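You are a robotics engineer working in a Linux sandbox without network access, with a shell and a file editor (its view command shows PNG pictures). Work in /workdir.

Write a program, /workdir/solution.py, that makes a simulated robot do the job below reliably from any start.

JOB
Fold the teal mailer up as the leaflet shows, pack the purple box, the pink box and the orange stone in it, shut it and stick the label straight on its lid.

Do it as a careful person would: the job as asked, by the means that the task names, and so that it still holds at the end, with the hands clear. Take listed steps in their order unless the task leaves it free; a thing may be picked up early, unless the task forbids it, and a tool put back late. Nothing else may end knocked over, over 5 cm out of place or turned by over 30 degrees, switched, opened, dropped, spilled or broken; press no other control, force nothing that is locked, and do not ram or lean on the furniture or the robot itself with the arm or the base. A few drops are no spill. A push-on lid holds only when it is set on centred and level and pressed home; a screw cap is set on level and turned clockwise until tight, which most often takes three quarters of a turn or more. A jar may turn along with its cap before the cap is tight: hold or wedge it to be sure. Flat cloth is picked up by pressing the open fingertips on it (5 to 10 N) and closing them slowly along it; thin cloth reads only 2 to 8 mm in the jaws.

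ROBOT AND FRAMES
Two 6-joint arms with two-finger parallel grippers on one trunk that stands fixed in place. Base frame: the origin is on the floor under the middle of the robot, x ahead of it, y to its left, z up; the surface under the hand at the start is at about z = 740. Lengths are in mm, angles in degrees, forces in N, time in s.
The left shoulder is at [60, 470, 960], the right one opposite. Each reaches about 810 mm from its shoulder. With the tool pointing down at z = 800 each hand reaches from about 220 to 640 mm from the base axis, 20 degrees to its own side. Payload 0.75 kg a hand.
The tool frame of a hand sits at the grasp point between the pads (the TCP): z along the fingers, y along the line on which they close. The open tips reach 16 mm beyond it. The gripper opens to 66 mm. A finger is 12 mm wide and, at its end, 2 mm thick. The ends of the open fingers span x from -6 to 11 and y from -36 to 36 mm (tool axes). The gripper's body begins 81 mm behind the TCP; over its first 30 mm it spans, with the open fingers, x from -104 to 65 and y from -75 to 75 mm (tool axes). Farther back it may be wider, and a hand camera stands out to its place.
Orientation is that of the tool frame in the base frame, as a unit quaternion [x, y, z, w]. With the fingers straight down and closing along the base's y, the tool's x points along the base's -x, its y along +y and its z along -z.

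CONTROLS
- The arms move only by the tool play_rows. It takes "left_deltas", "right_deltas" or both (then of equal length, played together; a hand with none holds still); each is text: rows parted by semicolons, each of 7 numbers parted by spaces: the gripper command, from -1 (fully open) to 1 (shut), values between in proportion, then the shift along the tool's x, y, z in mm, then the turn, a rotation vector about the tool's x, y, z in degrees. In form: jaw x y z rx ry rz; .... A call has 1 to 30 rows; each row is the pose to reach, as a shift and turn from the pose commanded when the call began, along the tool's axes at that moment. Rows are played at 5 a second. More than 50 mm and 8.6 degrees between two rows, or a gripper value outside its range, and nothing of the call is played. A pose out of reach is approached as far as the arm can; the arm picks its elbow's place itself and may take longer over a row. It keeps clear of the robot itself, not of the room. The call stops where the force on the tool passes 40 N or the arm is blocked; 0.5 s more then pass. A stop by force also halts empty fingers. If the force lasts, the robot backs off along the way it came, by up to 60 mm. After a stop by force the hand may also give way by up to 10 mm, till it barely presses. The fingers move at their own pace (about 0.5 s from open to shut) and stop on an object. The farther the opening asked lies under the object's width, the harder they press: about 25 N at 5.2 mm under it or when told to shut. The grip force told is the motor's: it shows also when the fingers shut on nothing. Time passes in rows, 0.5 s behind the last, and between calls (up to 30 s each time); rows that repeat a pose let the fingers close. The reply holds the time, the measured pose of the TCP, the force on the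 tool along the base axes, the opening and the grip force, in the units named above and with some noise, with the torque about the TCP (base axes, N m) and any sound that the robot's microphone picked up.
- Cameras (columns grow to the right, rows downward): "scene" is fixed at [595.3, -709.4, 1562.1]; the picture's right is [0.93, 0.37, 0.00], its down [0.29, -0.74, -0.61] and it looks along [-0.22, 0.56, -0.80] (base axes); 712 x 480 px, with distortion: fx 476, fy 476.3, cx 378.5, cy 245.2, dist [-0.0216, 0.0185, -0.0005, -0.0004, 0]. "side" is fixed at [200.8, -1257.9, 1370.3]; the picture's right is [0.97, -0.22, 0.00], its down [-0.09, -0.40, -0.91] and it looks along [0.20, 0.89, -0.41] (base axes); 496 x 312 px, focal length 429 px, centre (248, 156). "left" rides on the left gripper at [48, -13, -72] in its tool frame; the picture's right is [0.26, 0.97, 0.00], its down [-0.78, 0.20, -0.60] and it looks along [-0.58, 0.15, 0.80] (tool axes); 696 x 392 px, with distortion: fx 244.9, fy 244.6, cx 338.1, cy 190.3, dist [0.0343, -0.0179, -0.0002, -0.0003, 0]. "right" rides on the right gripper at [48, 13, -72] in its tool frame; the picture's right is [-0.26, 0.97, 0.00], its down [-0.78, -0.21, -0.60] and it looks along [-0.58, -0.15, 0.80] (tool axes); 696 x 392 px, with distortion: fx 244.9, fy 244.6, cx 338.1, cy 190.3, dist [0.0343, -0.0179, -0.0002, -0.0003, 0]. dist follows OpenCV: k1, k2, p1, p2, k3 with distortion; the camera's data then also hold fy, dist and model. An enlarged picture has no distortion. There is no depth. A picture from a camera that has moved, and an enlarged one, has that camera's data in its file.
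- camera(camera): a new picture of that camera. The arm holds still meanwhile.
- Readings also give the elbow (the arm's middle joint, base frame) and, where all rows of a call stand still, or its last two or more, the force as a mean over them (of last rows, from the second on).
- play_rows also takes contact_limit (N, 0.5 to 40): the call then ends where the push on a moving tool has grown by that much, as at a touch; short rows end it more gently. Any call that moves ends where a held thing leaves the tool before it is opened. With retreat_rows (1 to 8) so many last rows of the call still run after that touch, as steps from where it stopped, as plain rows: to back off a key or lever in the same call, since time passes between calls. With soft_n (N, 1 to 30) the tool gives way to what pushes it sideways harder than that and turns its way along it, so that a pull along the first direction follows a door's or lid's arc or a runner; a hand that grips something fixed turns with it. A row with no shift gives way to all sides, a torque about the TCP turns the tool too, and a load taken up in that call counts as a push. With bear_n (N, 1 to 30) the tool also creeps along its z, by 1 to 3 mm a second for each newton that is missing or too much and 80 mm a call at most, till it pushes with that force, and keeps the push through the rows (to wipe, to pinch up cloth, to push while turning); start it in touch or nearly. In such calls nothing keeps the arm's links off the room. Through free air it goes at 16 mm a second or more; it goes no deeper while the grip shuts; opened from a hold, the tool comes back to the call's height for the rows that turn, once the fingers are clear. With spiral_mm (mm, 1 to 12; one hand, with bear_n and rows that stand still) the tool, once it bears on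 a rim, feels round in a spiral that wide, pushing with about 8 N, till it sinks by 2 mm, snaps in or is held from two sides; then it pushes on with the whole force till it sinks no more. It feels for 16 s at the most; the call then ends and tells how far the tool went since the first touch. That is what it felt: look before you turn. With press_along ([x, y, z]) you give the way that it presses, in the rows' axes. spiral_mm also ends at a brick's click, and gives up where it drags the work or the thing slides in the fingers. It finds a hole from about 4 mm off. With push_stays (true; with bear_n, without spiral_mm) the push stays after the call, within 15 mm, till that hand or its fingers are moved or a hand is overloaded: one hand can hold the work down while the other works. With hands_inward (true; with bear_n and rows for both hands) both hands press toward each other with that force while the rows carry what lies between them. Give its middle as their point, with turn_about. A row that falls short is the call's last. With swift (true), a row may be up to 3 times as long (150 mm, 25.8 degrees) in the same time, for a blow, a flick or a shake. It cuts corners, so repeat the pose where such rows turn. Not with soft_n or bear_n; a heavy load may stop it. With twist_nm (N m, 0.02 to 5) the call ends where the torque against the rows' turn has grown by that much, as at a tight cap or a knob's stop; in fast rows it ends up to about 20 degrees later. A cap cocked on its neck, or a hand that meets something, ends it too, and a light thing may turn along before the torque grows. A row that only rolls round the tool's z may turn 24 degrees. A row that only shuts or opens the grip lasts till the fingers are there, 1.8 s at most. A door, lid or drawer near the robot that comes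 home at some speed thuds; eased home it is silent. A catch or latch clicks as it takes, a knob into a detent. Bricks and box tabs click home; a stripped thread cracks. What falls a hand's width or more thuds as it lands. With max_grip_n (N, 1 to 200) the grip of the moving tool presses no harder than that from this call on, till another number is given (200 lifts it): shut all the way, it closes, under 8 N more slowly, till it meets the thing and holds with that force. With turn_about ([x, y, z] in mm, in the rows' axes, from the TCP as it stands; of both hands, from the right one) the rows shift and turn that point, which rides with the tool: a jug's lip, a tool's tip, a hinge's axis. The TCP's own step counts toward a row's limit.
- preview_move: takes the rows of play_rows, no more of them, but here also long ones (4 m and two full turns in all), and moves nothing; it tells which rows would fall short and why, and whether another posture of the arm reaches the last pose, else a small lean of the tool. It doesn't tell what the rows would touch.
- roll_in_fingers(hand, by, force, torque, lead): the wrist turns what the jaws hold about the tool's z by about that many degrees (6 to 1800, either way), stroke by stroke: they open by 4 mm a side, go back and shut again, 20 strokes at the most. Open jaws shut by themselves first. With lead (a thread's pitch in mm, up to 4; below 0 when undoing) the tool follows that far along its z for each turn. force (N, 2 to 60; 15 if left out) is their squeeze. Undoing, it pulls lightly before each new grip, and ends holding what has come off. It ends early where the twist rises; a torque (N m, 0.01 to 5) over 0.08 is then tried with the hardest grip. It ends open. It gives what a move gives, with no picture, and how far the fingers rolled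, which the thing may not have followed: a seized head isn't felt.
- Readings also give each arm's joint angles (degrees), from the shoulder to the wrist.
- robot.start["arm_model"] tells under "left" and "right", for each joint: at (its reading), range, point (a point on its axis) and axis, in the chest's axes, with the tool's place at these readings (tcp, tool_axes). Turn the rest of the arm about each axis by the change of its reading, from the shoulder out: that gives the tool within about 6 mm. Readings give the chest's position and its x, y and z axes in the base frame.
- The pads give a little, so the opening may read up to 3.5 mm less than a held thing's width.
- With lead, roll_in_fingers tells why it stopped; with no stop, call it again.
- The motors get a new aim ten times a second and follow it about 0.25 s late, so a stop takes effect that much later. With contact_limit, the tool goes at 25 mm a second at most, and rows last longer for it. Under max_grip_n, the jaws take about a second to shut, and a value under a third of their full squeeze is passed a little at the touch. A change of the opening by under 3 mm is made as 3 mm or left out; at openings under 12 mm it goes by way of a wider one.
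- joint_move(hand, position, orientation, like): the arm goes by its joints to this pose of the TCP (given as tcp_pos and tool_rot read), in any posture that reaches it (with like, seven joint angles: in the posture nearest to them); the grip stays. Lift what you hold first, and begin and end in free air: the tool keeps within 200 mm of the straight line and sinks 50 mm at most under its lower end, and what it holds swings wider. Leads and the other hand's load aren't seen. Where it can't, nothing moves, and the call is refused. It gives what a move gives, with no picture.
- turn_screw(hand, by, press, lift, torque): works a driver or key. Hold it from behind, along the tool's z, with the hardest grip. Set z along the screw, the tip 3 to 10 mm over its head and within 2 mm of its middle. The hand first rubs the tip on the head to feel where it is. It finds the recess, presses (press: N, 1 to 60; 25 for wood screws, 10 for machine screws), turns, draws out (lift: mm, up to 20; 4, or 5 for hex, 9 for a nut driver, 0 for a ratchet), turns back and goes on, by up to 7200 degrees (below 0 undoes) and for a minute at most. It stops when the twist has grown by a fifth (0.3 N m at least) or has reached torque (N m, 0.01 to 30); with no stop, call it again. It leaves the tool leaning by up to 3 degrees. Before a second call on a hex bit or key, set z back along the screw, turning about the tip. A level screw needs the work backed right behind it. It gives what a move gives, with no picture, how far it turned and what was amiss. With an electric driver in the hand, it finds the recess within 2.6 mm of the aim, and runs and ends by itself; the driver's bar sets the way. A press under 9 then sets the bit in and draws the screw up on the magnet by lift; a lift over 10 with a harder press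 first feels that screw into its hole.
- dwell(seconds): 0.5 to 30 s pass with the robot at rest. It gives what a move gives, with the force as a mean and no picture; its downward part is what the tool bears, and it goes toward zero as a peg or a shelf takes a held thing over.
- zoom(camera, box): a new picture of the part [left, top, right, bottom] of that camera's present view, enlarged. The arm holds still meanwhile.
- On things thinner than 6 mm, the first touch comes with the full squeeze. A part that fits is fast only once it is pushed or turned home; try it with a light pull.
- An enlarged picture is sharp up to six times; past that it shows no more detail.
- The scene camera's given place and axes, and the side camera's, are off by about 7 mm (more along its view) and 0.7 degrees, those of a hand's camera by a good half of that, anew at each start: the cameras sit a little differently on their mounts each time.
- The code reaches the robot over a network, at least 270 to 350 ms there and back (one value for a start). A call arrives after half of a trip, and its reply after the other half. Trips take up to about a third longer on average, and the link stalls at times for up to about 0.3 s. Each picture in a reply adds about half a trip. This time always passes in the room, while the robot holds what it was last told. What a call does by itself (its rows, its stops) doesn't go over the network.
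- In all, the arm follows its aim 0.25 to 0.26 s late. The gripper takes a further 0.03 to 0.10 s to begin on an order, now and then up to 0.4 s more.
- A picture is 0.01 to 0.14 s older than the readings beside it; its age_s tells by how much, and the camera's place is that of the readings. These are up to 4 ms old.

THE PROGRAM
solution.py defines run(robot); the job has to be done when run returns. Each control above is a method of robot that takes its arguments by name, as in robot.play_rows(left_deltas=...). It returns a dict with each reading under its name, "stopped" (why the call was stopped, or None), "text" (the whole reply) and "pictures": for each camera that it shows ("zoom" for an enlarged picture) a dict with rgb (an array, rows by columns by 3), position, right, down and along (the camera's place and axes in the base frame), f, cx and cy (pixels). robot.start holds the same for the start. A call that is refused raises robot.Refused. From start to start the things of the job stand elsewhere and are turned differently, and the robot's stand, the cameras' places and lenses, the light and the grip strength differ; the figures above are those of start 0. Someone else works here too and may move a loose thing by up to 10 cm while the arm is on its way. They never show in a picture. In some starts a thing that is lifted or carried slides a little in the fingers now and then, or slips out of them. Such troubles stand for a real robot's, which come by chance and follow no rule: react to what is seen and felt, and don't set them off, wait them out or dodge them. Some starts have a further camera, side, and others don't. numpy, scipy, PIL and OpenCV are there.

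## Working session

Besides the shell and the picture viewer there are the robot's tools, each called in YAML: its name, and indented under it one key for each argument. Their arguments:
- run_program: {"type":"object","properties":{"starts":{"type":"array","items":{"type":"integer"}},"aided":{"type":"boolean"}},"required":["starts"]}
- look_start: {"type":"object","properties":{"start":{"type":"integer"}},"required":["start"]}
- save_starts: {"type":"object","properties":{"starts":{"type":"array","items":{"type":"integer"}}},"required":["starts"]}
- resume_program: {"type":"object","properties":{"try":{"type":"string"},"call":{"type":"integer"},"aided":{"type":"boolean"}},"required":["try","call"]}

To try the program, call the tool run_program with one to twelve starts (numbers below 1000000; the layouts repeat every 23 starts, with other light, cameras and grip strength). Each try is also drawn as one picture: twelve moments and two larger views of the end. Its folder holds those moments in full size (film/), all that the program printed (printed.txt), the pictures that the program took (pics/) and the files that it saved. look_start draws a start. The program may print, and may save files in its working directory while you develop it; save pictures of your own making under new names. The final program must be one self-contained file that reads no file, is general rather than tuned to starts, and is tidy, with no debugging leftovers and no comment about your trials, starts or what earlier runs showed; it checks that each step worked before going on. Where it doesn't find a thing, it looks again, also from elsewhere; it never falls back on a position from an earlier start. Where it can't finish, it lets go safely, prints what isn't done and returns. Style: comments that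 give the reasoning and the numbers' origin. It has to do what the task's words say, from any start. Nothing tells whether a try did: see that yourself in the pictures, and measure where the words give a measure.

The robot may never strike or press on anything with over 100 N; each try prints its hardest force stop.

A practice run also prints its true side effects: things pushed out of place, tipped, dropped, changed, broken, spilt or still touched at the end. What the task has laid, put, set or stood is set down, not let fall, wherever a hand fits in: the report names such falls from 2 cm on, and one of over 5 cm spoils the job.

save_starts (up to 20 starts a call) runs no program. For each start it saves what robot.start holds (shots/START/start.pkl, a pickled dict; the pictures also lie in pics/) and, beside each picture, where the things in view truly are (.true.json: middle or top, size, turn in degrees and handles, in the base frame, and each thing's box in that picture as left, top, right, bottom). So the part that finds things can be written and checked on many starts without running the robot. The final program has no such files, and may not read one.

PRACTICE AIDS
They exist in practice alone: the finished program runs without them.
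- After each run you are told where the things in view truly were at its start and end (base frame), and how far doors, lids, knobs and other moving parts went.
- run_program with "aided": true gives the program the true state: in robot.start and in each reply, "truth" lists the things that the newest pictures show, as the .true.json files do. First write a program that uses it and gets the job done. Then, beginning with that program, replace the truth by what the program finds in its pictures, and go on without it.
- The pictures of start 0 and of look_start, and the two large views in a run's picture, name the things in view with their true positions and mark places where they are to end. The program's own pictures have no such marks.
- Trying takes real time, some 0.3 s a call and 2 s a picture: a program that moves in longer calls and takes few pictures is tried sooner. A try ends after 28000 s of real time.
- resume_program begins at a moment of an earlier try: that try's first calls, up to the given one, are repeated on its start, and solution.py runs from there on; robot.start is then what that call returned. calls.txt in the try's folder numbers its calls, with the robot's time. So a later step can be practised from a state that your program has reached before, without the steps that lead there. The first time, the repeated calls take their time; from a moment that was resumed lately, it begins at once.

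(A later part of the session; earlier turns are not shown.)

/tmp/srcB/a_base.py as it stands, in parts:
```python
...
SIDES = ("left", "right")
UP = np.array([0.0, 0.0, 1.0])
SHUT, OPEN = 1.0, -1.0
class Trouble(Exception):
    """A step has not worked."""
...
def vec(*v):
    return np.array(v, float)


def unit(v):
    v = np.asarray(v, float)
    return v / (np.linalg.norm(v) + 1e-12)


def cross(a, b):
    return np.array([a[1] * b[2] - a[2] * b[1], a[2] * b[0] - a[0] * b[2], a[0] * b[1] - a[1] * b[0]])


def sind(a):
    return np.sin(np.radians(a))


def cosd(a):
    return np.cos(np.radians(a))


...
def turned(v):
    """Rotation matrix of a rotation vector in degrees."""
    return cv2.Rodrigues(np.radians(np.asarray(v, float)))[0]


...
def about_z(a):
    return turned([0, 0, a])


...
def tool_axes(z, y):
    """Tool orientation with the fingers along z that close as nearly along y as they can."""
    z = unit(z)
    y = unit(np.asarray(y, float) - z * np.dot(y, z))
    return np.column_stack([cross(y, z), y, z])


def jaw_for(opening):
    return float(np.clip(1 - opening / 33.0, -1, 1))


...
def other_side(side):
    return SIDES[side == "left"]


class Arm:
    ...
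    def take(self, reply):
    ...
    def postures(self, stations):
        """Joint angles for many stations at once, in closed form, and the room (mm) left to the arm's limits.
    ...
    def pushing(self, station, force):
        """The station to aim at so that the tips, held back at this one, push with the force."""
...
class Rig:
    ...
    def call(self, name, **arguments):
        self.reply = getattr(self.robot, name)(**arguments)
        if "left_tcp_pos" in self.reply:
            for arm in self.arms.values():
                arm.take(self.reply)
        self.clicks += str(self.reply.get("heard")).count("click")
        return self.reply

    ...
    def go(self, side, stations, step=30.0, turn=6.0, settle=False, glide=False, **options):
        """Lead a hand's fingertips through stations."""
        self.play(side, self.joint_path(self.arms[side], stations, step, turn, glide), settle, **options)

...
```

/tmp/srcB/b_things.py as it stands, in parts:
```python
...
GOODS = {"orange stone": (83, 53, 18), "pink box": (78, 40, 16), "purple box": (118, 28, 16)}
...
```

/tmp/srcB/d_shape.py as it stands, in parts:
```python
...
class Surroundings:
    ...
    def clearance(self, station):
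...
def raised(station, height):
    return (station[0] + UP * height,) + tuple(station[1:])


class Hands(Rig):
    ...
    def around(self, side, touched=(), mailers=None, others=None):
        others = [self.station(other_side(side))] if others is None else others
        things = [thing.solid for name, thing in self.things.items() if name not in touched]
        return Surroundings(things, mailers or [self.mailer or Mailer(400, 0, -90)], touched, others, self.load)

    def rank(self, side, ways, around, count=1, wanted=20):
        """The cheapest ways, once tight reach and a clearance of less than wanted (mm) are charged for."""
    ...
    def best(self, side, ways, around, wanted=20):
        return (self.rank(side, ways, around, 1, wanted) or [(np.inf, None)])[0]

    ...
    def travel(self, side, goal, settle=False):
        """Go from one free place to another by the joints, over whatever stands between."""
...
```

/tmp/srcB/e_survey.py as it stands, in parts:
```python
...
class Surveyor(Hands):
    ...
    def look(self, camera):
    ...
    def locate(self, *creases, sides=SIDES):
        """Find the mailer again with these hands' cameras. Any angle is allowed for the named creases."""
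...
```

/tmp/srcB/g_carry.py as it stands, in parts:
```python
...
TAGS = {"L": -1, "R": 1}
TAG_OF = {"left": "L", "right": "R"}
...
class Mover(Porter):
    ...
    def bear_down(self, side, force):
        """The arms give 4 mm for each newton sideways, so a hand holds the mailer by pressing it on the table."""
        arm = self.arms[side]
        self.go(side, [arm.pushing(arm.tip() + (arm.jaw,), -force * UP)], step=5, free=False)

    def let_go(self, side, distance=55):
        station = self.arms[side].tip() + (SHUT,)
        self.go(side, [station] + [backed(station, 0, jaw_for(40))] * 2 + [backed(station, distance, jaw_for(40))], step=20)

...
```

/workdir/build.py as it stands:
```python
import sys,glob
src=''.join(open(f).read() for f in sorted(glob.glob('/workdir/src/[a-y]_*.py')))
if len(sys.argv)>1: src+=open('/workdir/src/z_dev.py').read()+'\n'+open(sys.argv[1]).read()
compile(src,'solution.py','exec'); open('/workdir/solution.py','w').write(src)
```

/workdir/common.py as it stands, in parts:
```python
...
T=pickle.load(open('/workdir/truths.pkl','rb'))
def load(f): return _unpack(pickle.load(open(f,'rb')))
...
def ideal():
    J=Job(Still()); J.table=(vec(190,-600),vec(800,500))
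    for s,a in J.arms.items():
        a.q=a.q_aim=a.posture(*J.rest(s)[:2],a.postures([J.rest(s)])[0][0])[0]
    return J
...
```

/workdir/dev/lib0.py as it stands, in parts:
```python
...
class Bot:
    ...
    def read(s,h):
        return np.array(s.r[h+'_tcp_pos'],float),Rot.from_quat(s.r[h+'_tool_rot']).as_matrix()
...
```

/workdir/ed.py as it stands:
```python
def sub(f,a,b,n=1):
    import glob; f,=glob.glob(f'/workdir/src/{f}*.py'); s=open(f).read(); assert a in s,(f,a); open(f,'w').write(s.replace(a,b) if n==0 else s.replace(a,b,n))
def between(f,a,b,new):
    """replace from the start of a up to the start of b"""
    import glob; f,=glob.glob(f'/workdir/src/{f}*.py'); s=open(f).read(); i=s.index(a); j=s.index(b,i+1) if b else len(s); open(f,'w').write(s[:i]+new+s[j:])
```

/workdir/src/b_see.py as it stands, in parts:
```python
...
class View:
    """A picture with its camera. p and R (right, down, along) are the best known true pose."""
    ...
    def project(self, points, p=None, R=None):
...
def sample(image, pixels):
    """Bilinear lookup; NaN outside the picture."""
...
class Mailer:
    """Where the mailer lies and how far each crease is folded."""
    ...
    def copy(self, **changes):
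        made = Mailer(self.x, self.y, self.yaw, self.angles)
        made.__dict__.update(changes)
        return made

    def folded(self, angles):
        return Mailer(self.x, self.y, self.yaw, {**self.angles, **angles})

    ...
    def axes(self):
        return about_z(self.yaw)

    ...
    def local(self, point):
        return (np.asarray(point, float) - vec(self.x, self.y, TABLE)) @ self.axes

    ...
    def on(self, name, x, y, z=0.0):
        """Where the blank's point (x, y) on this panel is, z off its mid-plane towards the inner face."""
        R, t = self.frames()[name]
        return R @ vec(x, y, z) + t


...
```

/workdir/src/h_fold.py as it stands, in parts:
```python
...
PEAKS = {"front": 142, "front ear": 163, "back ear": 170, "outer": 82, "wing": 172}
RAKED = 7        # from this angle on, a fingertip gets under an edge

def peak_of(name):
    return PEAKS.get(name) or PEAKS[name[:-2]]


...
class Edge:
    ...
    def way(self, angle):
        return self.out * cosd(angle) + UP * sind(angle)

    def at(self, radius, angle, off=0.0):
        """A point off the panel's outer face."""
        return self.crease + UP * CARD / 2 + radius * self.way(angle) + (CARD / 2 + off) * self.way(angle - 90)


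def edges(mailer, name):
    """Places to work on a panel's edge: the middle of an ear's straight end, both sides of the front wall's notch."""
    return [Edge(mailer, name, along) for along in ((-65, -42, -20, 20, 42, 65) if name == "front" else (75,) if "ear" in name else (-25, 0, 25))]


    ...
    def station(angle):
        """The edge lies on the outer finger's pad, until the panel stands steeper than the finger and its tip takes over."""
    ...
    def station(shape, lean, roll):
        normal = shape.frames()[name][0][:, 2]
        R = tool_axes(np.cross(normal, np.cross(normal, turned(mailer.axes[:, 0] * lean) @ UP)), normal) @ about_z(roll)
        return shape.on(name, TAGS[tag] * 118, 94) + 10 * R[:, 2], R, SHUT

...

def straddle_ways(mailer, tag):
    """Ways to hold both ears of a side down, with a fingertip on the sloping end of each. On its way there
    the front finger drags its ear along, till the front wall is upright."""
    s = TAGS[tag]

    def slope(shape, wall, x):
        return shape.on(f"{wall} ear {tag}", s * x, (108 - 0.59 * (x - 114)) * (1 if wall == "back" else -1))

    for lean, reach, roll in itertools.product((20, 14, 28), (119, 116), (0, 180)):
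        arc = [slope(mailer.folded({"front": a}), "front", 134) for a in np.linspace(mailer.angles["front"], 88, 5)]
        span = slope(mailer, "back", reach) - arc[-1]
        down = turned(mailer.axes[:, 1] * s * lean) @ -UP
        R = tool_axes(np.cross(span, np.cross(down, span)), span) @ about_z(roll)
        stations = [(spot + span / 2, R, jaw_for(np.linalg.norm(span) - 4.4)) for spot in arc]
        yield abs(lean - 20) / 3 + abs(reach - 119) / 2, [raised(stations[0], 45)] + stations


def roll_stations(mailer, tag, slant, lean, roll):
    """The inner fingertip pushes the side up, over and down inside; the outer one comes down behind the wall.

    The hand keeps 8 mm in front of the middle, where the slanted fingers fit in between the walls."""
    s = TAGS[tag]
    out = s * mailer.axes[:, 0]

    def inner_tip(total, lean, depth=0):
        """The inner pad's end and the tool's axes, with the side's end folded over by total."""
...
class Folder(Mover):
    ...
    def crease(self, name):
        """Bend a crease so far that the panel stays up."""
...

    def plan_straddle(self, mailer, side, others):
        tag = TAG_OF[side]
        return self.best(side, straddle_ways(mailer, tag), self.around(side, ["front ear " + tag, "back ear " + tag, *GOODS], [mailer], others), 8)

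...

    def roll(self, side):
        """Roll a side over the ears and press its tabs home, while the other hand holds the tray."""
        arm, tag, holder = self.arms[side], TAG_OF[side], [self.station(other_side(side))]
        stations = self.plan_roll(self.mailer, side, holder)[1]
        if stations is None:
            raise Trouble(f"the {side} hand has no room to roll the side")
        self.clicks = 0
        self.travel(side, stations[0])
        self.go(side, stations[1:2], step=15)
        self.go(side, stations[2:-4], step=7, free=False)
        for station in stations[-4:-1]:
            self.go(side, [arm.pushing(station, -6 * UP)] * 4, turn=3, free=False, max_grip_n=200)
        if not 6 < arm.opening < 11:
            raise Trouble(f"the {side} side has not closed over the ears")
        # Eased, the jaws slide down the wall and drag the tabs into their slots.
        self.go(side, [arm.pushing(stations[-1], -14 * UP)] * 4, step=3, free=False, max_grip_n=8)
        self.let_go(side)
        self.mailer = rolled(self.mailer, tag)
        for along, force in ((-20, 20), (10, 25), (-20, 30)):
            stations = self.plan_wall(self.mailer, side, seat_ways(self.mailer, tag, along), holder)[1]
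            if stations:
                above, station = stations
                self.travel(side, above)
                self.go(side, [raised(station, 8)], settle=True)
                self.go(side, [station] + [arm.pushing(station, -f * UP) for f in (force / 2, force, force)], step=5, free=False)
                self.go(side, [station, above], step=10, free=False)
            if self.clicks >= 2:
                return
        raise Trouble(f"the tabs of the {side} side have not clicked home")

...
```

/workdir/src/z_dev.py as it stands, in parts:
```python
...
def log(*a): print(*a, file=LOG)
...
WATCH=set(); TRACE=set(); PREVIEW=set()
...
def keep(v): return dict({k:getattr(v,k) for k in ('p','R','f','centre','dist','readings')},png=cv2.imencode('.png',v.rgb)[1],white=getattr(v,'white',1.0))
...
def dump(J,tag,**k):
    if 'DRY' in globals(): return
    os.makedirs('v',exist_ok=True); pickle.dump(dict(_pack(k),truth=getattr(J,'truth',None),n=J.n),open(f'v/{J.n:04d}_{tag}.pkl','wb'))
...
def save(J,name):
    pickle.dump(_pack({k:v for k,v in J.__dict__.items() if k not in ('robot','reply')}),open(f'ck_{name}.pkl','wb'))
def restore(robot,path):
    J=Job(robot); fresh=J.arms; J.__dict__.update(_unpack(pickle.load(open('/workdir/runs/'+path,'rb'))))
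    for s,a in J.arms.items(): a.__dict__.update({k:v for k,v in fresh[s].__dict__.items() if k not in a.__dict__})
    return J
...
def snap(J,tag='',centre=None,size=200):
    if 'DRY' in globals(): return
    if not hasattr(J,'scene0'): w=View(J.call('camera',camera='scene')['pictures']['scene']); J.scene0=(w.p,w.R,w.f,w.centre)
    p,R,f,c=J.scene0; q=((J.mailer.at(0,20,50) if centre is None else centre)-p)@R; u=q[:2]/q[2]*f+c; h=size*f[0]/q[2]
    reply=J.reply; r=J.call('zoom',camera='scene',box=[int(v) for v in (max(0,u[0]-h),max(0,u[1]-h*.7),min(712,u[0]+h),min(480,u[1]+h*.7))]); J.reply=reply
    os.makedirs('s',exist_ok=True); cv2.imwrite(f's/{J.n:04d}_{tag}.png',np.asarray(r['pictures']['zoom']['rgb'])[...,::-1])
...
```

resume_program:
  try: "104_start0"
  call: 280
  aided: true

```text
start 0: the program ran to its end; ended at 784 s after 16 calls; force stops 0; side effects: parcel right dust is still touched; picture: runs/105_start0/film.png
truly, at the start (base frame, mm): teal mailer middle [381.0, 49.0, 741.0], turned -98.0 degrees; purple box middle [580.0, 199.0, 748.0], turned 20.0 degrees; teal mailer inside top [385.0, 48.0, 743.0], turned -98.0 degrees; pink box middle [355.0, -234.0, 748.0], turned 34.0 degrees; orange stone middle [581.0, -182.0, 749.0], turned 150.0 degrees; label middle [453.0, -355.0, 815.0], turned -90.0 degrees; teal mailer front wall middle [301.0, 59.0, 741.0], turned to -0.0 degrees (shut 90.0, open 0.0); teal mailer left front ear middle [316.0, 171.0, 741.0], turned to -0.0 degrees (shut 90.0, open 0.0); teal mailer left outer wall middle [397.0, 170.0, 741.0], turned to -0.0 degrees (shut 90.0, open 0.0); teal mailer back wall middle [462.0, 38.0, 741.0], turned to -0.0 degrees (shut 90.0, open 0.0); teal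 mailer right front ear middle [287.0, -53.0, 741.0], turned to -0.0 degrees (shut 90.0, open 0.0); teal mailer right outer wall middle [365.0, -73.0, 741.0], turned to -0.0 degrees (shut 90.0, open 0.0); teal mailer left wall top middle [401.0, 202.0, 741.0], turned to 0.0 degrees (shut 90.0, open 0.0); teal mailer left back ear middle [475.0, 150.0, 741.0], turned to 0.0 degrees (shut 90.0, open 0.0); teal mailer right inner wall middle [357.0, -136.0, 741.0], turned to 0.0 degrees (shut 90.0, open 0.0); teal mailer right wall top middle [361.0, -105.0, 741.0], turned to 0.0 degrees (shut 90.0, open 0.0)
truly, at the end (base frame, mm): teal mailer middle [370.0, 102.0, 743.0], turned -85.0 degrees; purple box middle [639.0, 289.0, 748.0], turned 0.0 degrees; teal mailer inside top [374.0, 102.0, 745.0], turned -85.0 degrees; pink box middle [320.0, -335.0, 748.0], turned 90.0 degrees; orange stone middle [581.0, -182.0, 749.0], turned 150.0 degrees; label middle [453.0, -355.0, 815.0], turned -90.0 degrees; teal mailer right back ear middle [411.0, 13.0, 772.0], turned to 86.2 degrees (shut 90.0, open 0.0); teal mailer right outer wall middle [381.0, -17.0, 754.0], turned to 26.7 degrees (shut 90.0, open 0.0); teal mailer right wall top middle [384.0, -46.0, 768.0], turned to 1.2 degrees (shut 90.0, open 0.0); teal mailer right front ear middle [337.0, 2.0, 775.0], turned to 76.1 degrees (shut 90.0, open 0.0); teal mailer right lid wing middle [437.0, 3.0, 850.0], turned to 1.5 degrees (shut 90.0, open 0.0); teal mailer right inner wall middle [386.0, -74.0, 783.0], turned to 1.3 degrees (shut 90.0, open 0.0); teal mailer back wall middle [426.0, 106.0, 772.0], turned to 83.1 degrees (shut 90.0, open 0.0); teal mailer lid middle [428.0, 105.0, 852.0], turned to 8.0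 degrees (shut 90.0, open 0.0); teal mailer front wall middle [307.0, 96.0, 770.0], turned to 67.8 degrees (shut 90.0, open 0.0); teal mailer tuck flap middle [427.0, 104.0, 928.0], turned to 0.2 degrees (shut 90.0, open 0.0)
truly, parts that move: teal mailer front wall turns from 90 (shut) to 0 (open) degrees: -0 at the start, -0 to 67.8 on the way, 67.8 at the end; teal mailer left front ear turns from 90 (shut) to 0 (open) degrees: -0 at the start, -0 to 88.3 on the way, 88.3 at the end; teal mailer left outer wall turns from 90 (shut) to 0 (open) degrees: -0 at the start, -0 to 35.2 on the way, 35.1 at the end; teal mailer back wall turns from 90 (shut) to 0 (open) degrees: -0 at the start, -0 to 92.6 on the way, 83.1 at the end; teal mailer right front ear turns from 90 (shut) to 0 (open) degrees: -0 at the start, -0 to 85.6 on the way, 76.1 at the end; teal mailer right outer wall turns from 90 (shut) to 0 (open) degrees: -0 at the start, -0 to 34.9 on the way, 26.7 at the end; teal mailer left wall top turns from 90 (shut) to 0 (open) degrees: 0 at the start, 0 to 1.2 on the way, 1.2 at the end; teal mailer left back ear turns from 90 (shut) to 0 (open) degrees: 0 at the start, 0 to 88.2 on the way, 86.8 at the end
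```

```bash
cd /workdir; ./L 4 450
```

```text
/workdir/runs/105_start0
    282 straddle8 r A [ 94.4 -29.4  65. ] B [92.6  2.8 72.4] lag [-0.4 -0.5 -0.8] F [1. 1. 2.] o 33.0 0.1
         tray[-4. -2.]0.6 feL88 beL88 oL35 feR86 beR86 oR35
    285 straddle9 r A [101.3 -25.2  55.3] B [99.5  6.3 62.6] lag [1.1 6.8 5.8] F [-0.  1.  5.] o 32.4 0.0
         tray[-4. -2.]0.6 feL88 beL88 oL35 feR77 beR86 oR35
    287 straddle11 r A [105.6  32.6  45.5] B [107.2   0.4  38.2] lag [-1.2  0.2  1.7] F [ 3. -3.  2.] o 33.0 0.0
         tray[-4. -2.]0.6 feL88 beL88 oL35 feR76 beR86 oR27
    289 straddle12 r A [106.6  33.   44.9] B [108.6   1.   37.3] lag [-1.6 13.9 14.4] F [-1.  3. 15.] o 33.0 0.1
         tray[-4. -2.]0.6 feL88 beL88 oL35 feR76 beR86 oR27
    295 loc (375,92,-86) d5 e(5.0,-9.6,-0.5) 236:0.59 29:0.07 190:0.70 ba89/83 li0/8 oL32/35 feR84/76 oR35/27
TROUBLE the walls do not stay upright
```

View /workdir/m.png

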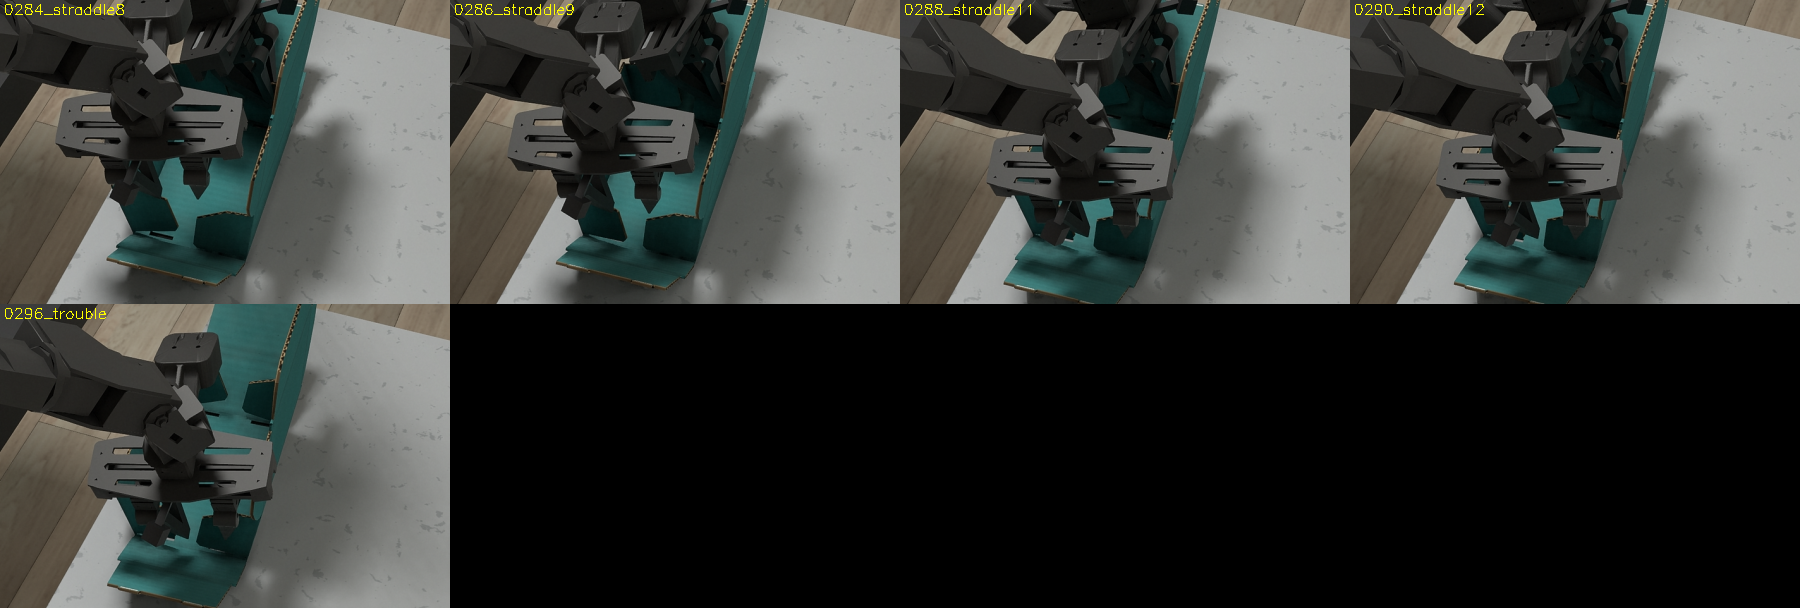

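```bash
cd /workdir; cat > x.py <<'EOF'
def run(robot):
    global JOB
    J=JOB=restore(robot,'103_start0/ck_5.pkl')
    for s,a in J.arms.items(): a.take(robot.start)
    WATCH.update(['sweep2'])
    PEAKS['front']=166
    def sweep2(side,name,stations):
        edge=edges(J.mailer,name)[0]; arm=J.arms[side]
        angles=np.linspace(edge.start,peak_of(name),len(stations)-2)
        arc=[arm.pushing(s,3*edge.way(a+90)) for s,a in zip(stations[2:],angles)]
        J.go(side,arc[:1],step=4,free=False)
        J.go(side,arc[1:-2],step=12,free=False)
        J.go(side,arc[-2:],step=12,free=False)
        for f in (8,14,20):
            J.go(side,[arm.pushing(stations[-1],-f*UP)],step=4,free=False)
        J.go(side,arc[::-1][:len(arc)-2],step=12,free=False)
        J.go(side,[raised(arc[2],60)],step=12,free=False)
    J.sweep=sweep2
    try: J.crease('front')
    except Trouble as e: log('TROUBLE',e); snap(J,'trouble')
EOF
python3 build.py x.py
```

```text
(no output)
```

resume_program:
  try: "103_start0"
  call: 162
  aided: true

```text
start 0: the program ran to its end; ended at 465 s after 16 calls; force stops 1, the hardest at 40 N; side effects: parcel front is still touched; picture: runs/106_start0/film.png
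truly, at the start (base frame, mm): teal mailer middle [381.0, 49.0, 741.0], turned -98.0 degrees; purple box middle [580.0, 199.0, 748.0], turned 20.0 degrees; teal mailer inside top [385.0, 48.0, 743.0], turned -98.0 degrees; pink box middle [355.0, -234.0, 748.0], turned 34.0 degrees; orange stone middle [581.0, -182.0, 749.0], turned 150.0 degrees; label middle [453.0, -355.0, 815.0], turned -90.0 degrees; teal mailer front wall middle [301.0, 59.0, 741.0], turned to -0.0 degrees (shut 90.0, open 0.0); teal mailer left front ear middle [316.0, 171.0, 741.0], turned to -0.0 degrees (shut 90.0, open 0.0); teal mailer left outer wall middle [397.0, 170.0, 741.0], turned to -0.0 degrees (shut 90.0, open 0.0); teal mailer back wall middle [462.0, 38.0, 741.0], turned to -0.0 degrees (shut 90.0, open 0.0); teal mailer right front ear middle [287.0, -53.0, 741.0], turned to -0.0 degrees (shut 90.0, open 0.0); teal mailer right outer wall middle [365.0, -73.0, 741.0], turned to -0.0 degrees (shut 90.0, open 0.0); teal mailer left wall top middle [401.0, 202.0, 741.0], turned to 0.0 degrees (shut 90.0, open 0.0); teal mailer left back ear middle [475.0, 150.0, 741.0], turned to 0.0 degrees (shut 90.0, open 0.0); teal mailer right inner wall middle [357.0, -136.0, 741.0], turned to 0.0 degrees (shut 90.0, open 0.0); teal mailer right wall top middle [361.0, -105.0, 741.0], turned to 0.0 degrees (shut 90.0, open 0.0)
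truly, at the end (base frame, mm): teal mailer middle [385.0, 39.0, 741.0], turned -75.0 degrees; purple box middle [639.0, 289.0, 748.0], turned 0.0 degrees; teal mailer inside top [389.0, 40.0, 743.0], turned -75.0 degrees; pink box middle [320.0, -335.0, 748.0], turned 90.0 degrees; orange stone middle [581.0, -182.0, 749.0], turned 150.0 degrees; label middle [453.0, -355.0, 815.0], turned -90.0 degrees; teal mailer back wall middle [464.0, 60.0, 742.0], turned to 0.0 degrees (shut 90.0, open 0.0); teal mailer left back ear middle [439.0, 148.0, 764.0], turned to 86.6 degrees (shut 90.0, open 0.0); teal mailer front wall middle [358.0, 32.0, 757.0], turned to 148.4 degrees (shut 90.0, open 0.0); teal mailer right front ear middle [378.0, -75.0, 767.0], turned to -34.2 degrees (shut 90.0, open 0.0); teal mailer right back ear middle [486.0, -29.0, 764.0], turned to 86.0 degrees (shut 90.0, open 0.0); teal mailer left outer wall middle [354.0, 158.0, 742.0], turned to 0.6 degrees (shut 90.0, open 0.0); teal mailer right outer wall middle [416.0, -79.0, 742.0], turned to 0.2 degrees (shut 90.0, open 0.0); teal mailer left front ear middle [323.0, 135.0, 767.0], turned to -34.2 degrees (shut 90.0, open 0.0); teal mailer right wall top middle [425.0, -111.0, 742.0], turned to 0.3 degrees (shut 90.0, open 0.0); teal mailer left wall top middle [346.0, 189.0, 742.0], turned to 0.7 degrees (shut 90.0, open 0.0)
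truly, parts that move: teal mailer front wall turns from 90 (shut) to 0 (open) degrees: -0 at the start, -0 to 149.8 on the way, 148.4 at the end; teal mailer left front ear turns from 90 (shut) to 0 (open) degrees: -0 at the start, -42.1 to 1.6 on the way, -34.2 at the end; teal mailer left outer wall turns from 90 (shut) to 0 (open) degrees: -0 at the start, -0 to 3 on the way, 0.6 at the end; teal mailer back wall turns from 90 (shut) to 0 (open) degrees: -0 at the start, -0 to 3.1 on the way, 0 at the end; teal mailer right front ear turns from 90 (shut) to 0 (open) degrees: -0 at the start, -42.1 to 1.1 on the way, -34.2 at the end; teal mailer right outer wall turns from 90 (shut) to 0 (open) degrees: -0 at the start, -0 to 0.8 on the way, 0.2 at the end; teal mailer left wall top turns from 90 (shut) to 0 (open) degrees: 0 at the start, 0 to 0.7 on the way, 0.7 at the end; teal mailer left back ear turns from 90 (shut) to 0 (open) degrees: 0 at the start, 0 to 166.8 on the way, 86.6 at the end
```

```bash
cd /workdir; ./L 4 450
```

```text
/workdir/runs/106_start0
    162 plan fold the front 44r
    170 sweep24 r A [ 41.5 -66.2  47.5] B [47.8 -4.5 70.2] lag [-2.6 -4.4 -0.3] F [ 3. -4.  1.] o 66.0 0.1
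         tray[-7.  0.]0.5 fr77 beL87 beR86
    173 sweep25 r A [46.9 44.4 51.6] B [ 41.7 -17.5  29.4] lag [-6.3 -4.2  8.3] F [  8. -13.  16.] o 66.0 0.0
         tray[-8.  1.]0.5 fr145 feL-21 beL87 feR-21 beR86
  ! 175 stopped in row 2 (left hand): the force on the tool passed its limit at 40 N (the readings are from after the stop); the commanded pose is now the measured one None 
    177 sweep26 r A [45.6 48.5 48.9] B [ 40.7 -13.5  26.5] lag [-0.1 -0.   0.1] F [ 2. -3.  4.] o 66.0 0.1
TROUBLE the right arm stopped short: stopped in row 2 (left hand): the force on the tool passed its limit at 40 N (the readings are from after the stop); the commanded pose is now the measured one
```

```bash
cd /workdir; cat > /tmp/e.py <<'EOF'
from ed import *
between('h_','def straddle_ways(','def roll_stations(','''def brace_ways(mailer, tag):
    """Ways to keep both walls upright with one hand: the fingers lean so far that, as they slide
    along the back ear, the hand's body pushes the front wall up."""
    rear = mailer.axes[:, 1]
    x = mailer.local(mailer.on("back ear " + tag, TAGS[tag] * 110, 80))[0]
    for lean in (45, 42, 48, 39):
        R = tool_axes(rear * sind(lean) - UP * cosd(lean), -mailer.axes[:, 0])
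        tip = mailer.at(x, -57, 56) - R @ PROP
        ahead = (tip - 32 * rear, R, jaw_for(26))
        yield abs(lean - 45), [raised(ahead, 50), ahead, (tip, R, jaw_for(26))]


''')
sub('h_','RAKED = 7 ','PROP = vec(46, 0, -88)       # the corner of the hand that props the front wall, from the fingertips\nRAKED = 7 ')
between('h_','    def plan_straddle(','    def roll(self','''    def plan_brace(self, mailer, side, others):
        tag = TAG_OF[side]
        return self.best(side, brace_ways(mailer, tag), self.around(side, ["front", "front ear " + tag, "back ear " + tag, *GOODS], [mailer], others), 10)

    def brace(self, side):
        """Take the back wall over from the other hand, and hold the front wall upright as well."""
        arm = self.arms[side]
        stations = self.plan_brace(self.mailer, side, [self.station(other_side(side))])[1]
        if stations is None:
            raise Trouble(f"the {side} hand has no room to hold the walls")
        above, ahead, grip = stations
        self.travel(side, above)
        self.go(side, [ahead], step=12, settle=True)
        self.go(side, [grip], step=6, free=False)
        self.go(side, [grip], settle=True, free=False)
        self.go(side, [grip[:2] + (SHUT,)] * 4, max_grip_n=200)
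        self.bear_down(side, 10)
        self.let_go(other_side(side))
        self.mailer = self.mailer.folded({"front": 87})
        self.locate("back", "front", sides=[other_side(side)])
        if min(self.mailer.angles["back"], self.mailer.angles["front"]) < 82:
            raise Trouble("the walls do not stay upright")

''')
EOF
PYTHONPATH=. python3 /tmp/e.py
cat > /tmp/t.py <<'EOF'
exec(open('common.py').read())
J=ideal(); 
for pos in ((380,90,-90),(380,30,-90),(405,60,-90),(355,60,-90),(380,60,-102),(380,60,-78)):
  m=Mailer(*pos).folded({'front':68,'back':87.5,**{f'{w} ear {t}':88 for w in ('front','back') for t in 'LR'},'outer L':35,'outer R':35})
  for side in SIDES:
    tag=TAG_OF[side]; ar=J.around(side,['front','front ear '+tag,'back ear '+tag],[m],[])
    print(pos,side,round(J.plan_brace(m,side,[])[0],1),end=' ')
    for c,st in brace_ways(m,tag):
        q,room=J.arms[side].postures(st)
        print('|',c,*([m.local(st[-1][0]).round()] if pos[1]==90 else []),'r',room.min().round(),[round(ar.clearance(s)) for s in st],end='')
    print()
EOF
python3 /tmp/t.py
```

```text
(380, 90, -90) left 2.3 | 0 [-91.  38.  26.] r 75.0 [39, 13, 10]| 3 [-91.  36.  21.] r 68.0 [34, 10, 5]| 3 [-91.  39.  31.] r 83.0 [38, 15, 10]| 6 [-91.  34.  17.] r 61.0 [24, 7, 1]
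(380, 90, -90) right 1.8 | 0 [91. 38. 26.] r 46.0 [39, 11, 10]| 3 [91. 36. 21.] r 46.0 [34, 9, 5]| 3 [91. 39. 31.] r 46.0 [38, 14, 10]| 6 [91. 34. 17.] r 45.0 [24, 5, 1]
(380, 30, -90) left 2.2 | 0 r 85.0 [39, 13, 10]| 3 r 80.0 [34, 10, 5]| 3 r 89.0 [38, 15, 10]| 6 r 75.0 [24, 7, 1]
(380, 30, -90) right 2.0 | 0 r 70.0 [39, 11, 10]| 3 r 70.0 [34, 9, 5]| 3 r 70.0 [38, 14, 10]| 6 r 70.0 [24, 5, 1]
(405, 60, -90) left 2.2 | 0 r 75.0 [39, 13, 10]| 3 r 69.0 [34, 10, 5]| 3 r 82.0 [38, 15, 10]| 6 r 64.0 [24, 7, 1]
(405, 60, -90) right 1.8 | 0 r 54.0 [39, 11, 10]| 3 r 54.0 [34, 9, 5]| 3 r 54.0 [38, 14, 10]| 6 r 53.0 [24, 5, 1]
(355, 60, -90) left 2.3 | 0 r 84.0 [39, 13, 10]| 3 r 77.0 [34, 10, 5]| 3 r 92.0 [38, 15, 10]| 6 r 71.0 [24, 7, 1]
(355, 60, -90) right 2.0 | 0 r 63.0 [39, 11, 10]| 3 r 63.0 [34, 9, 5]| 3 r 63.0 [38, 14, 10]| 6 r 63.0 [24, 5, 1]
(380, 60, -102) left 2.3 | 0 r 53.0 [39, 13, 10]| 3 r 46.0 [34, 10, 5]| 3 r 62.0 [38, 15, 10]| 6 r 41.0 [24, 7, 1]
(380, 60, -102) right 1.9 | 0 r 51.0 [39, 11, 10]| 3 r 52.0 [34, 9, 5]| 3 r 51.0 [38, 14, 10]| 6 r 52.0 [24, 5, 1]
(380, 60, -78) left 2.2 | 0 r 93.0 [39, 13, 10]| 3 r 94.0 [34, 10, 5]| 3 r 92.0 [38, 15, 10]| 6 r 94.0 [24, 7, 1]
(380, 60, -78) right 1.9 | 0 r 63.0 [39, 11, 10]| 3 r 62.0 [34, 9, 5]| 3 r 64.0 [38, 14, 10]| 6 r 61.0 [24, 5, 1]
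```

```bash
cd /workdir; cat > x.py <<'EOF'
def run(robot):
    global JOB
    J=JOB=restore(robot,'104_start0/ck_t.pkl')
    for s,a in J.arms.items(): a.take(robot.start)
    WATCH.update(['roll','brace'])
    try:
        J.brace(other_side(J.holder)); save(J,'s'); log('BRACED',J.n)
        J.roll(J.holder)
    except Trouble as e: log('TROUBLE',e); snap(J,'trouble')
EOF
python3 build.py x.py
```

```text
(no output)
```

resume_program:
  try: "104_start0"
  call: 280
  aided: true

```text
start 0: the program ran to its end; ended at 780 s after 17 calls; force stops 0; side effects: parcel front is still touched; parcel right front ear is still touched; parcel right back ear is still touched; picture: runs/107_start0/film.png
truly, at the start (base frame, mm): teal mailer middle [381.0, 49.0, 741.0], turned -98.0 degrees; purple box middle [580.0, 199.0, 748.0], turned 20.0 degrees; teal mailer inside top [385.0, 48.0, 743.0], turned -98.0 degrees; pink box middle [355.0, -234.0, 748.0], turned 34.0 degrees; orange stone middle [581.0, -182.0, 749.0], turned 150.0 degrees; label middle [453.0, -355.0, 815.0], turned -90.0 degrees; teal mailer front wall middle [301.0, 59.0, 741.0], turned to -0.0 degrees (shut 90.0, open 0.0); teal mailer left front ear middle [316.0, 171.0, 741.0], turned to -0.0 degrees (shut 90.0, open 0.0); teal mailer left outer wall middle [397.0, 170.0, 741.0], turned to -0.0 degrees (shut 90.0, open 0.0); teal mailer back wall middle [462.0, 38.0, 741.0], turned to -0.0 degrees (shut 90.0, open 0.0); teal mailer right front ear middle [287.0, -53.0, 741.0], turned to -0.0 degrees (shut 90.0, open 0.0); teal mailer right outer wall middle [365.0, -73.0, 741.0], turned to -0.0 degrees (shut 90.0, open 0.0); teal mailer left wall top middle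 [401.0, 202.0, 741.0], turned to 0.0 degrees (shut 90.0, open 0.0); teal mailer left back ear middle [475.0, 150.0, 741.0], turned to 0.0 degrees (shut 90.0, open 0.0); teal mailer right inner wall middle [357.0, -136.0, 741.0], turned to 0.0 degrees (shut 90.0, open 0.0); teal mailer right wall top middle [361.0, -105.0, 741.0], turned to 0.0 degrees (shut 90.0, open 0.0)
truly, at the end (base frame, mm): teal mailer middle [378.0, 100.0, 742.0], turned -83.0 degrees; purple box middle [639.0, 289.0, 748.0], turned 0.0 degrees; teal mailer inside top [382.0, 100.0, 743.0], turned -83.0 degrees; pink box middle [320.0, -335.0, 748.0], turned 90.0 degrees; orange stone middle [581.0, -182.0, 749.0], turned 150.0 degrees; label middle [453.0, -355.0, 815.0], turned -90.0 degrees; teal mailer right back ear middle [417.0, 15.0, 768.0], turned to 93.2 degrees (shut 90.0, open 0.0); teal mailer right outer wall middle [393.0, -17.0, 758.0], turned to 34.8 degrees (shut 90.0, open 0.0); teal mailer right front ear middle [352.0, 6.0, 774.0], turned to 90.6 degrees (shut 90.0, open 0.0); teal mailer right wall top middle [396.0, -43.0, 777.0], turned to 1.3 degrees (shut 90.0, open 0.0); teal mailer right lid wing middle [438.0, 3.0, 851.0], turned to 0.6 degrees (shut 90.0, open 0.0); teal mailer right inner wall middle [399.0, -68.0, 796.0], turned to 1.3 degrees (shut 90.0, open 0.0); teal mailer back wall middle [429.0, 106.0, 771.0], turned to 92.6 degrees (shut 90.0, open 0.0); teal mailer front wall middle [318.0, 92.0, 769.0], turned to 74.5 degrees (shut 90.0, open 0.0); teal mailer lid middle [425.0, 106.0, 850.0], turned to 0.3 degrees (shut 90.0, open 0.0); teal mailer left lid wing middle [411.0, 208.0, 851.0], turned to 1.2 degrees (shut 90.0, open 0.0)
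truly, parts that move: teal mailer front wall turns from 90 (shut) to 0 (open) degrees: -0 at the start, -0 to 74.5 on the way, 74.5 at the end; teal mailer left front ear turns from 90 (shut) to 0 (open) degrees: -0 at the start, -0 to 88.3 on the way, 88.2 at the end; teal mailer left outer wall turns from 90 (shut) to 0 (open) degrees: -0 at the start, -0 to 35.1 on the way, 35 at the end; teal mailer back wall turns from 90 (shut) to 0 (open) degrees: -0 at the start, -0 to 92.6 on the way, 92.6 at the end; teal mailer right front ear turns from 90 (shut) to 0 (open) degrees: -0 at the start, -0 to 90.6 on the way, 90.6 at the end; teal mailer right outer wall turns from 90 (shut) to 0 (open) degrees: -0 at the start, -0 to 34.9 on the way, 34.8 at the end; teal mailer left wall top turns from 90 (shut) to 0 (open) degrees: 0 at the start, 0 to 1.2 on the way, 1.2 at the end; teal mailer left back ear turns from 90 (shut) to 0 (open) degrees: 0 at the start, 0 to 88.2 on the way, 87.6 at the end
```

```bash
cd /workdir; ./L 4 450
```

```text
/workdir/runs/107_start0
    283 brace8 r A [105.8   7.1  24.9] B [79.7  7.1 24.9] lag [ 0.8  1.4 -1.4] F [-1.  0.  0.] o 26.1 0.1
         tray[-4. -2.]0.6 feL88 beL88 oL35 feR86 beR86 oR35
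    286 brace9 r A [101.1  35.   28.7] B [75.  34.7 28.7] lag [-3.9 -2.9  2.4] F [ 4. -4.  4.] o 26.1 0.2
         tray[-3.  2.]2.6 feL88 beL86 oL35 feR86 beR86 oR35
    289 brace10 r A [104.   34.8  25.2] B [77.9 34.7 25.2] lag [-1.  -3.  -1.1] F [-1. -1.  2.] o 26.1 0.0
         tray[-3.  3.]3.6 feL88 beL85 oL35 feR86 beR86 oR35
    291 brace11 r A [92.9 35.3 24.4] B [91.1 35.3 24.4] lag [ 0.1 -2.5 -1.9] F [ 4. -3.  4.] o 1.8 25.1
         tray[-3.  4.]3.6 feL88 beL85 oL35 feR90 beR93 oR35
    296 loc (379,91,-83) d8 e(1.4,-8.7,-0.5) 321:0.90 fr75/74 ba92/93 feR84/91 beR85/93
TROUBLE the walls do not stay upright
```

View /workdir/m.png

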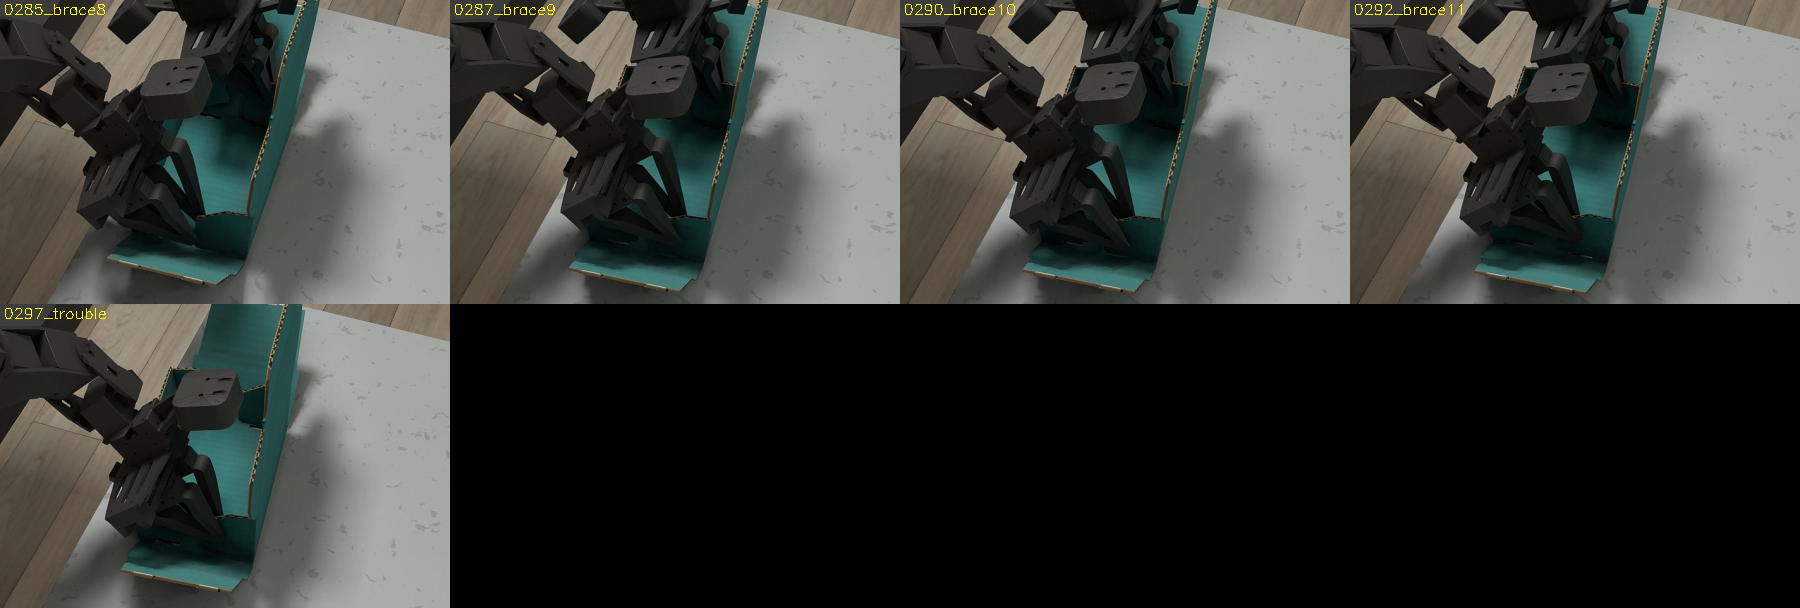

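```bash
cd /workdir; cat > x.py <<'EOF'
def run(robot):
    global JOB
    J=JOB=restore(robot,'104_start0/ck_t.pkl')
    for s,a in J.arms.items(): a.take(robot.start)
    w=J.look('scene'); out=[]
    tip=vec(450,-330,1000); sight=unit(tip+vec(0,0,60)-w.p)
    for k,(zdir,ydir) in enumerate(((np.cross(sight,np.cross(sight,UP)),sight),(np.cross(sight,np.cross(sight,UP)),np.cross(sight,UP)))):
        ways=[(abs(a)+dx/10,[(tip+vec(-dx,0,0),turned(sight*a)@tool_axes(zdir,ydir)@about_z(r),jaw_for(4))]) for a in range(-90,91,15) for r in (0,180) for dx in (0,40,80)]
        for j,(c,st) in enumerate(J.rank('right',ways,J.around('right'),1)):
            J.travel('right',st[0],settle=True); t,R=J.arms['right'].tip()
            u=w.project(t-70*R[:,2]); h=65
            r=J.call('zoom',camera='scene',box=[int(u[0]-h),int(u[1]-h),int(u[0]+h),int(u[1]+h)])
            out.append((keep(View(r['pictures']['zoom'])),t,R))
    pickle.dump(out,open('hand.pkl','wb'))
EOF
python3 build.py x.py
```

```text
(no output)
```

resume_program:
  try: "104_start0"
  call: 280
  aided: false

```text
start 0: the program ran to its end; ended at 763 s after 6 calls; force stops 0; side effects: parcel left back ear is still touched; picture: runs/108_start0/film.png
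truly, at the start (base frame, mm): teal mailer middle [381.0, 49.0, 741.0], turned -98.0 degrees; purple box middle [580.0, 199.0, 748.0], turned 20.0 degrees; teal mailer inside top [385.0, 48.0, 743.0], turned -98.0 degrees; pink box middle [355.0, -234.0, 748.0], turned 34.0 degrees; orange stone middle [581.0, -182.0, 749.0], turned 150.0 degrees; label middle [453.0, -355.0, 815.0], turned -90.0 degrees; teal mailer front wall middle [301.0, 59.0, 741.0], turned to -0.0 degrees (shut 90.0, open 0.0); teal mailer left front ear middle [316.0, 171.0, 741.0], turned to -0.0 degrees (shut 90.0, open 0.0); teal mailer left outer wall middle [397.0, 170.0, 741.0], turned to -0.0 degrees (shut 90.0, open 0.0); teal mailer back wall middle [462.0, 38.0, 741.0], turned to -0.0 degrees (shut 90.0, open 0.0); teal mailer right front ear middle [287.0, -53.0, 741.0], turned to -0.0 degrees (shut 90.0, open 0.0); teal mailer right outer wall middle [365.0, -73.0, 741.0], turned to -0.0 degrees (shut 90.0, open 0.0); teal mailer left wall top middle [401.0, 202.0, 741.0], turned to 0.0 degrees (shut 90.0, open 0.0); teal mailer left back ear middle [475.0, 150.0, 741.0], turned to 0.0 degrees (shut 90.0, open 0.0); teal mailer right inner wall middle [357.0, -136.0, 741.0], turned to 0.0 degrees (shut 90.0, open 0.0); teal mailer right wall top middle [361.0, -105.0, 741.0], turned to 0.0 degrees (shut 90.0, open 0.0)
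truly, at the end (base frame, mm): teal mailer middle [372.0, 101.0, 743.0], turned -86.0 degrees; purple box middle [639.0, 289.0, 748.0], turned 0.0 degrees; teal mailer inside top [376.0, 101.0, 744.0], turned -86.0 degrees; pink box middle [320.0, -335.0, 748.0], turned 90.0 degrees; orange stone middle [581.0, -182.0, 749.0], turned 150.0 degrees; label middle [453.0, -355.0, 815.0], turned -90.0 degrees; teal mailer left back ear middle [396.0, 194.0, 770.0], turned to 88.2 degrees (shut 90.0, open 0.0); teal mailer left outer wall middle [364.0, 218.0, 758.0], turned to 35.1 degrees (shut 90.0, open 0.0); teal mailer left wall top middle [362.0, 245.0, 776.0], turned to 1.2 degrees (shut 90.0, open 0.0); teal mailer left front ear middle [324.0, 189.0, 776.0], turned to 88.3 degrees (shut 90.0, open 0.0); teal mailer left lid wing middle [420.0, 209.0, 851.0], turned to 1.2 degrees (shut 90.0, open 0.0); teal mailer left inner wall middle [360.0, 270.0, 795.0], turned to 1.2 degrees (shut 90.0, open 0.0); teal mailer back wall middle [425.0, 105.0, 772.0], turned to 88.2 degrees (shut 90.0, open 0.0); teal mailer lid middle [427.0, 107.0, 852.0], turned to 0.3 degrees (shut 90.0, open 0.0); teal mailer front wall middle [309.0, 97.0, 769.0], turned to 67.7 degrees (shut 90.0, open 0.0); teal mailer tuck flap middle [429.0, 108.0, 928.0], turned to 0.2 degrees (shut 90.0, open 0.0)
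truly, parts that move: teal mailer front wall turns from 90 (shut) to 0 (open) degrees: -0 at the start, -0 to 67.7 on the way, 67.7 at the end; teal mailer left front ear turns from 90 (shut) to 0 (open) degrees: -0 at the start, -0 to 88.3 on the way, 88.3 at the end; teal mailer left outer wall turns from 90 (shut) to 0 (open) degrees: -0 at the start, -0 to 35.1 on the way, 35.1 at the end; teal mailer back wall turns from 90 (shut) to 0 (open) degrees: -0 at the start, -0 to 88.2 on the way, 88.2 at the end; teal mailer right front ear turns from 90 (shut) to 0 (open) degrees: -0 at the start, -0 to -0 on the way, -0 at the end; teal mailer right outer wall turns from 90 (shut) to 0 (open) degrees: -0 at the start, -0 to -0 on the way, -0 at the end; teal mailer left wall top turns from 90 (shut) to 0 (open) degrees: 0 at the start, 0 to 1.2 on the way, 1.2 at the end; teal mailer left back ear turns from 90 (shut) to 0 (open) degrees: 0 at the start, 0 to 88.2 on the way, 88.2 at the end
```

```bash
cd /workdir; cat > /tmp/t.py <<'EOF'
exec(open('common.py').read())
import glob
d=sorted(glob.glob('runs/*'))[-1]; out=pickle.load(open(d+'/hand.pkl','rb')); ims=[]
for k,(v,t,R) in enumerate(out):
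    rgb=cv2.imdecode(v['png'],1); w=View(dict(rgb=rgb,position=v['p'],right=v['R'][:,0],down=v['R'][:,1],along=v['R'][:,2],f=v['f'][0],cx=v['centre'][0]+.5,cy=v['centre'][1]+.5))
    a,dd=np.meshgrid(np.arange(-90,90,.2),np.arange(150,-20,-.2))
    P=t+(a[...,None]*R[:,0]+13*R[:,1] if k==0 else a[...,None]*R[:,1]+46*R[:,0])-dd[...,None]*R[:,2]
    im=np.nan_to_num(sample(rgb.astype(np.float32),w.project(P))); im=(255*(im/255)**0.55).astype(np.uint8)[...,::-1].copy()
    for g in range(-80,90,20): cv2.line(im,((g+90)*5,0),((g+90)*5,850),(0,255,255),1); cv2.putText(im,str(g),((g+90)*5,12),0,.45,(0,0,255))
    for g in range(0,150,20): cv2.line(im,(0,(150-g)*5),(900,(150-g)*5),(0,255,255),1); cv2.putText(im,str(g),(0,(150-g)*5),0,.45,(0,0,255))
    ims.append(im); print((R.T@unit(t-w.p)).round(2))
cv2.imwrite('m.png',np.hstack(ims))
EOF
python3 /tmp/t.py
```

```text
[-0.   1.   0.1]
[-1.   0.   0.1]
```

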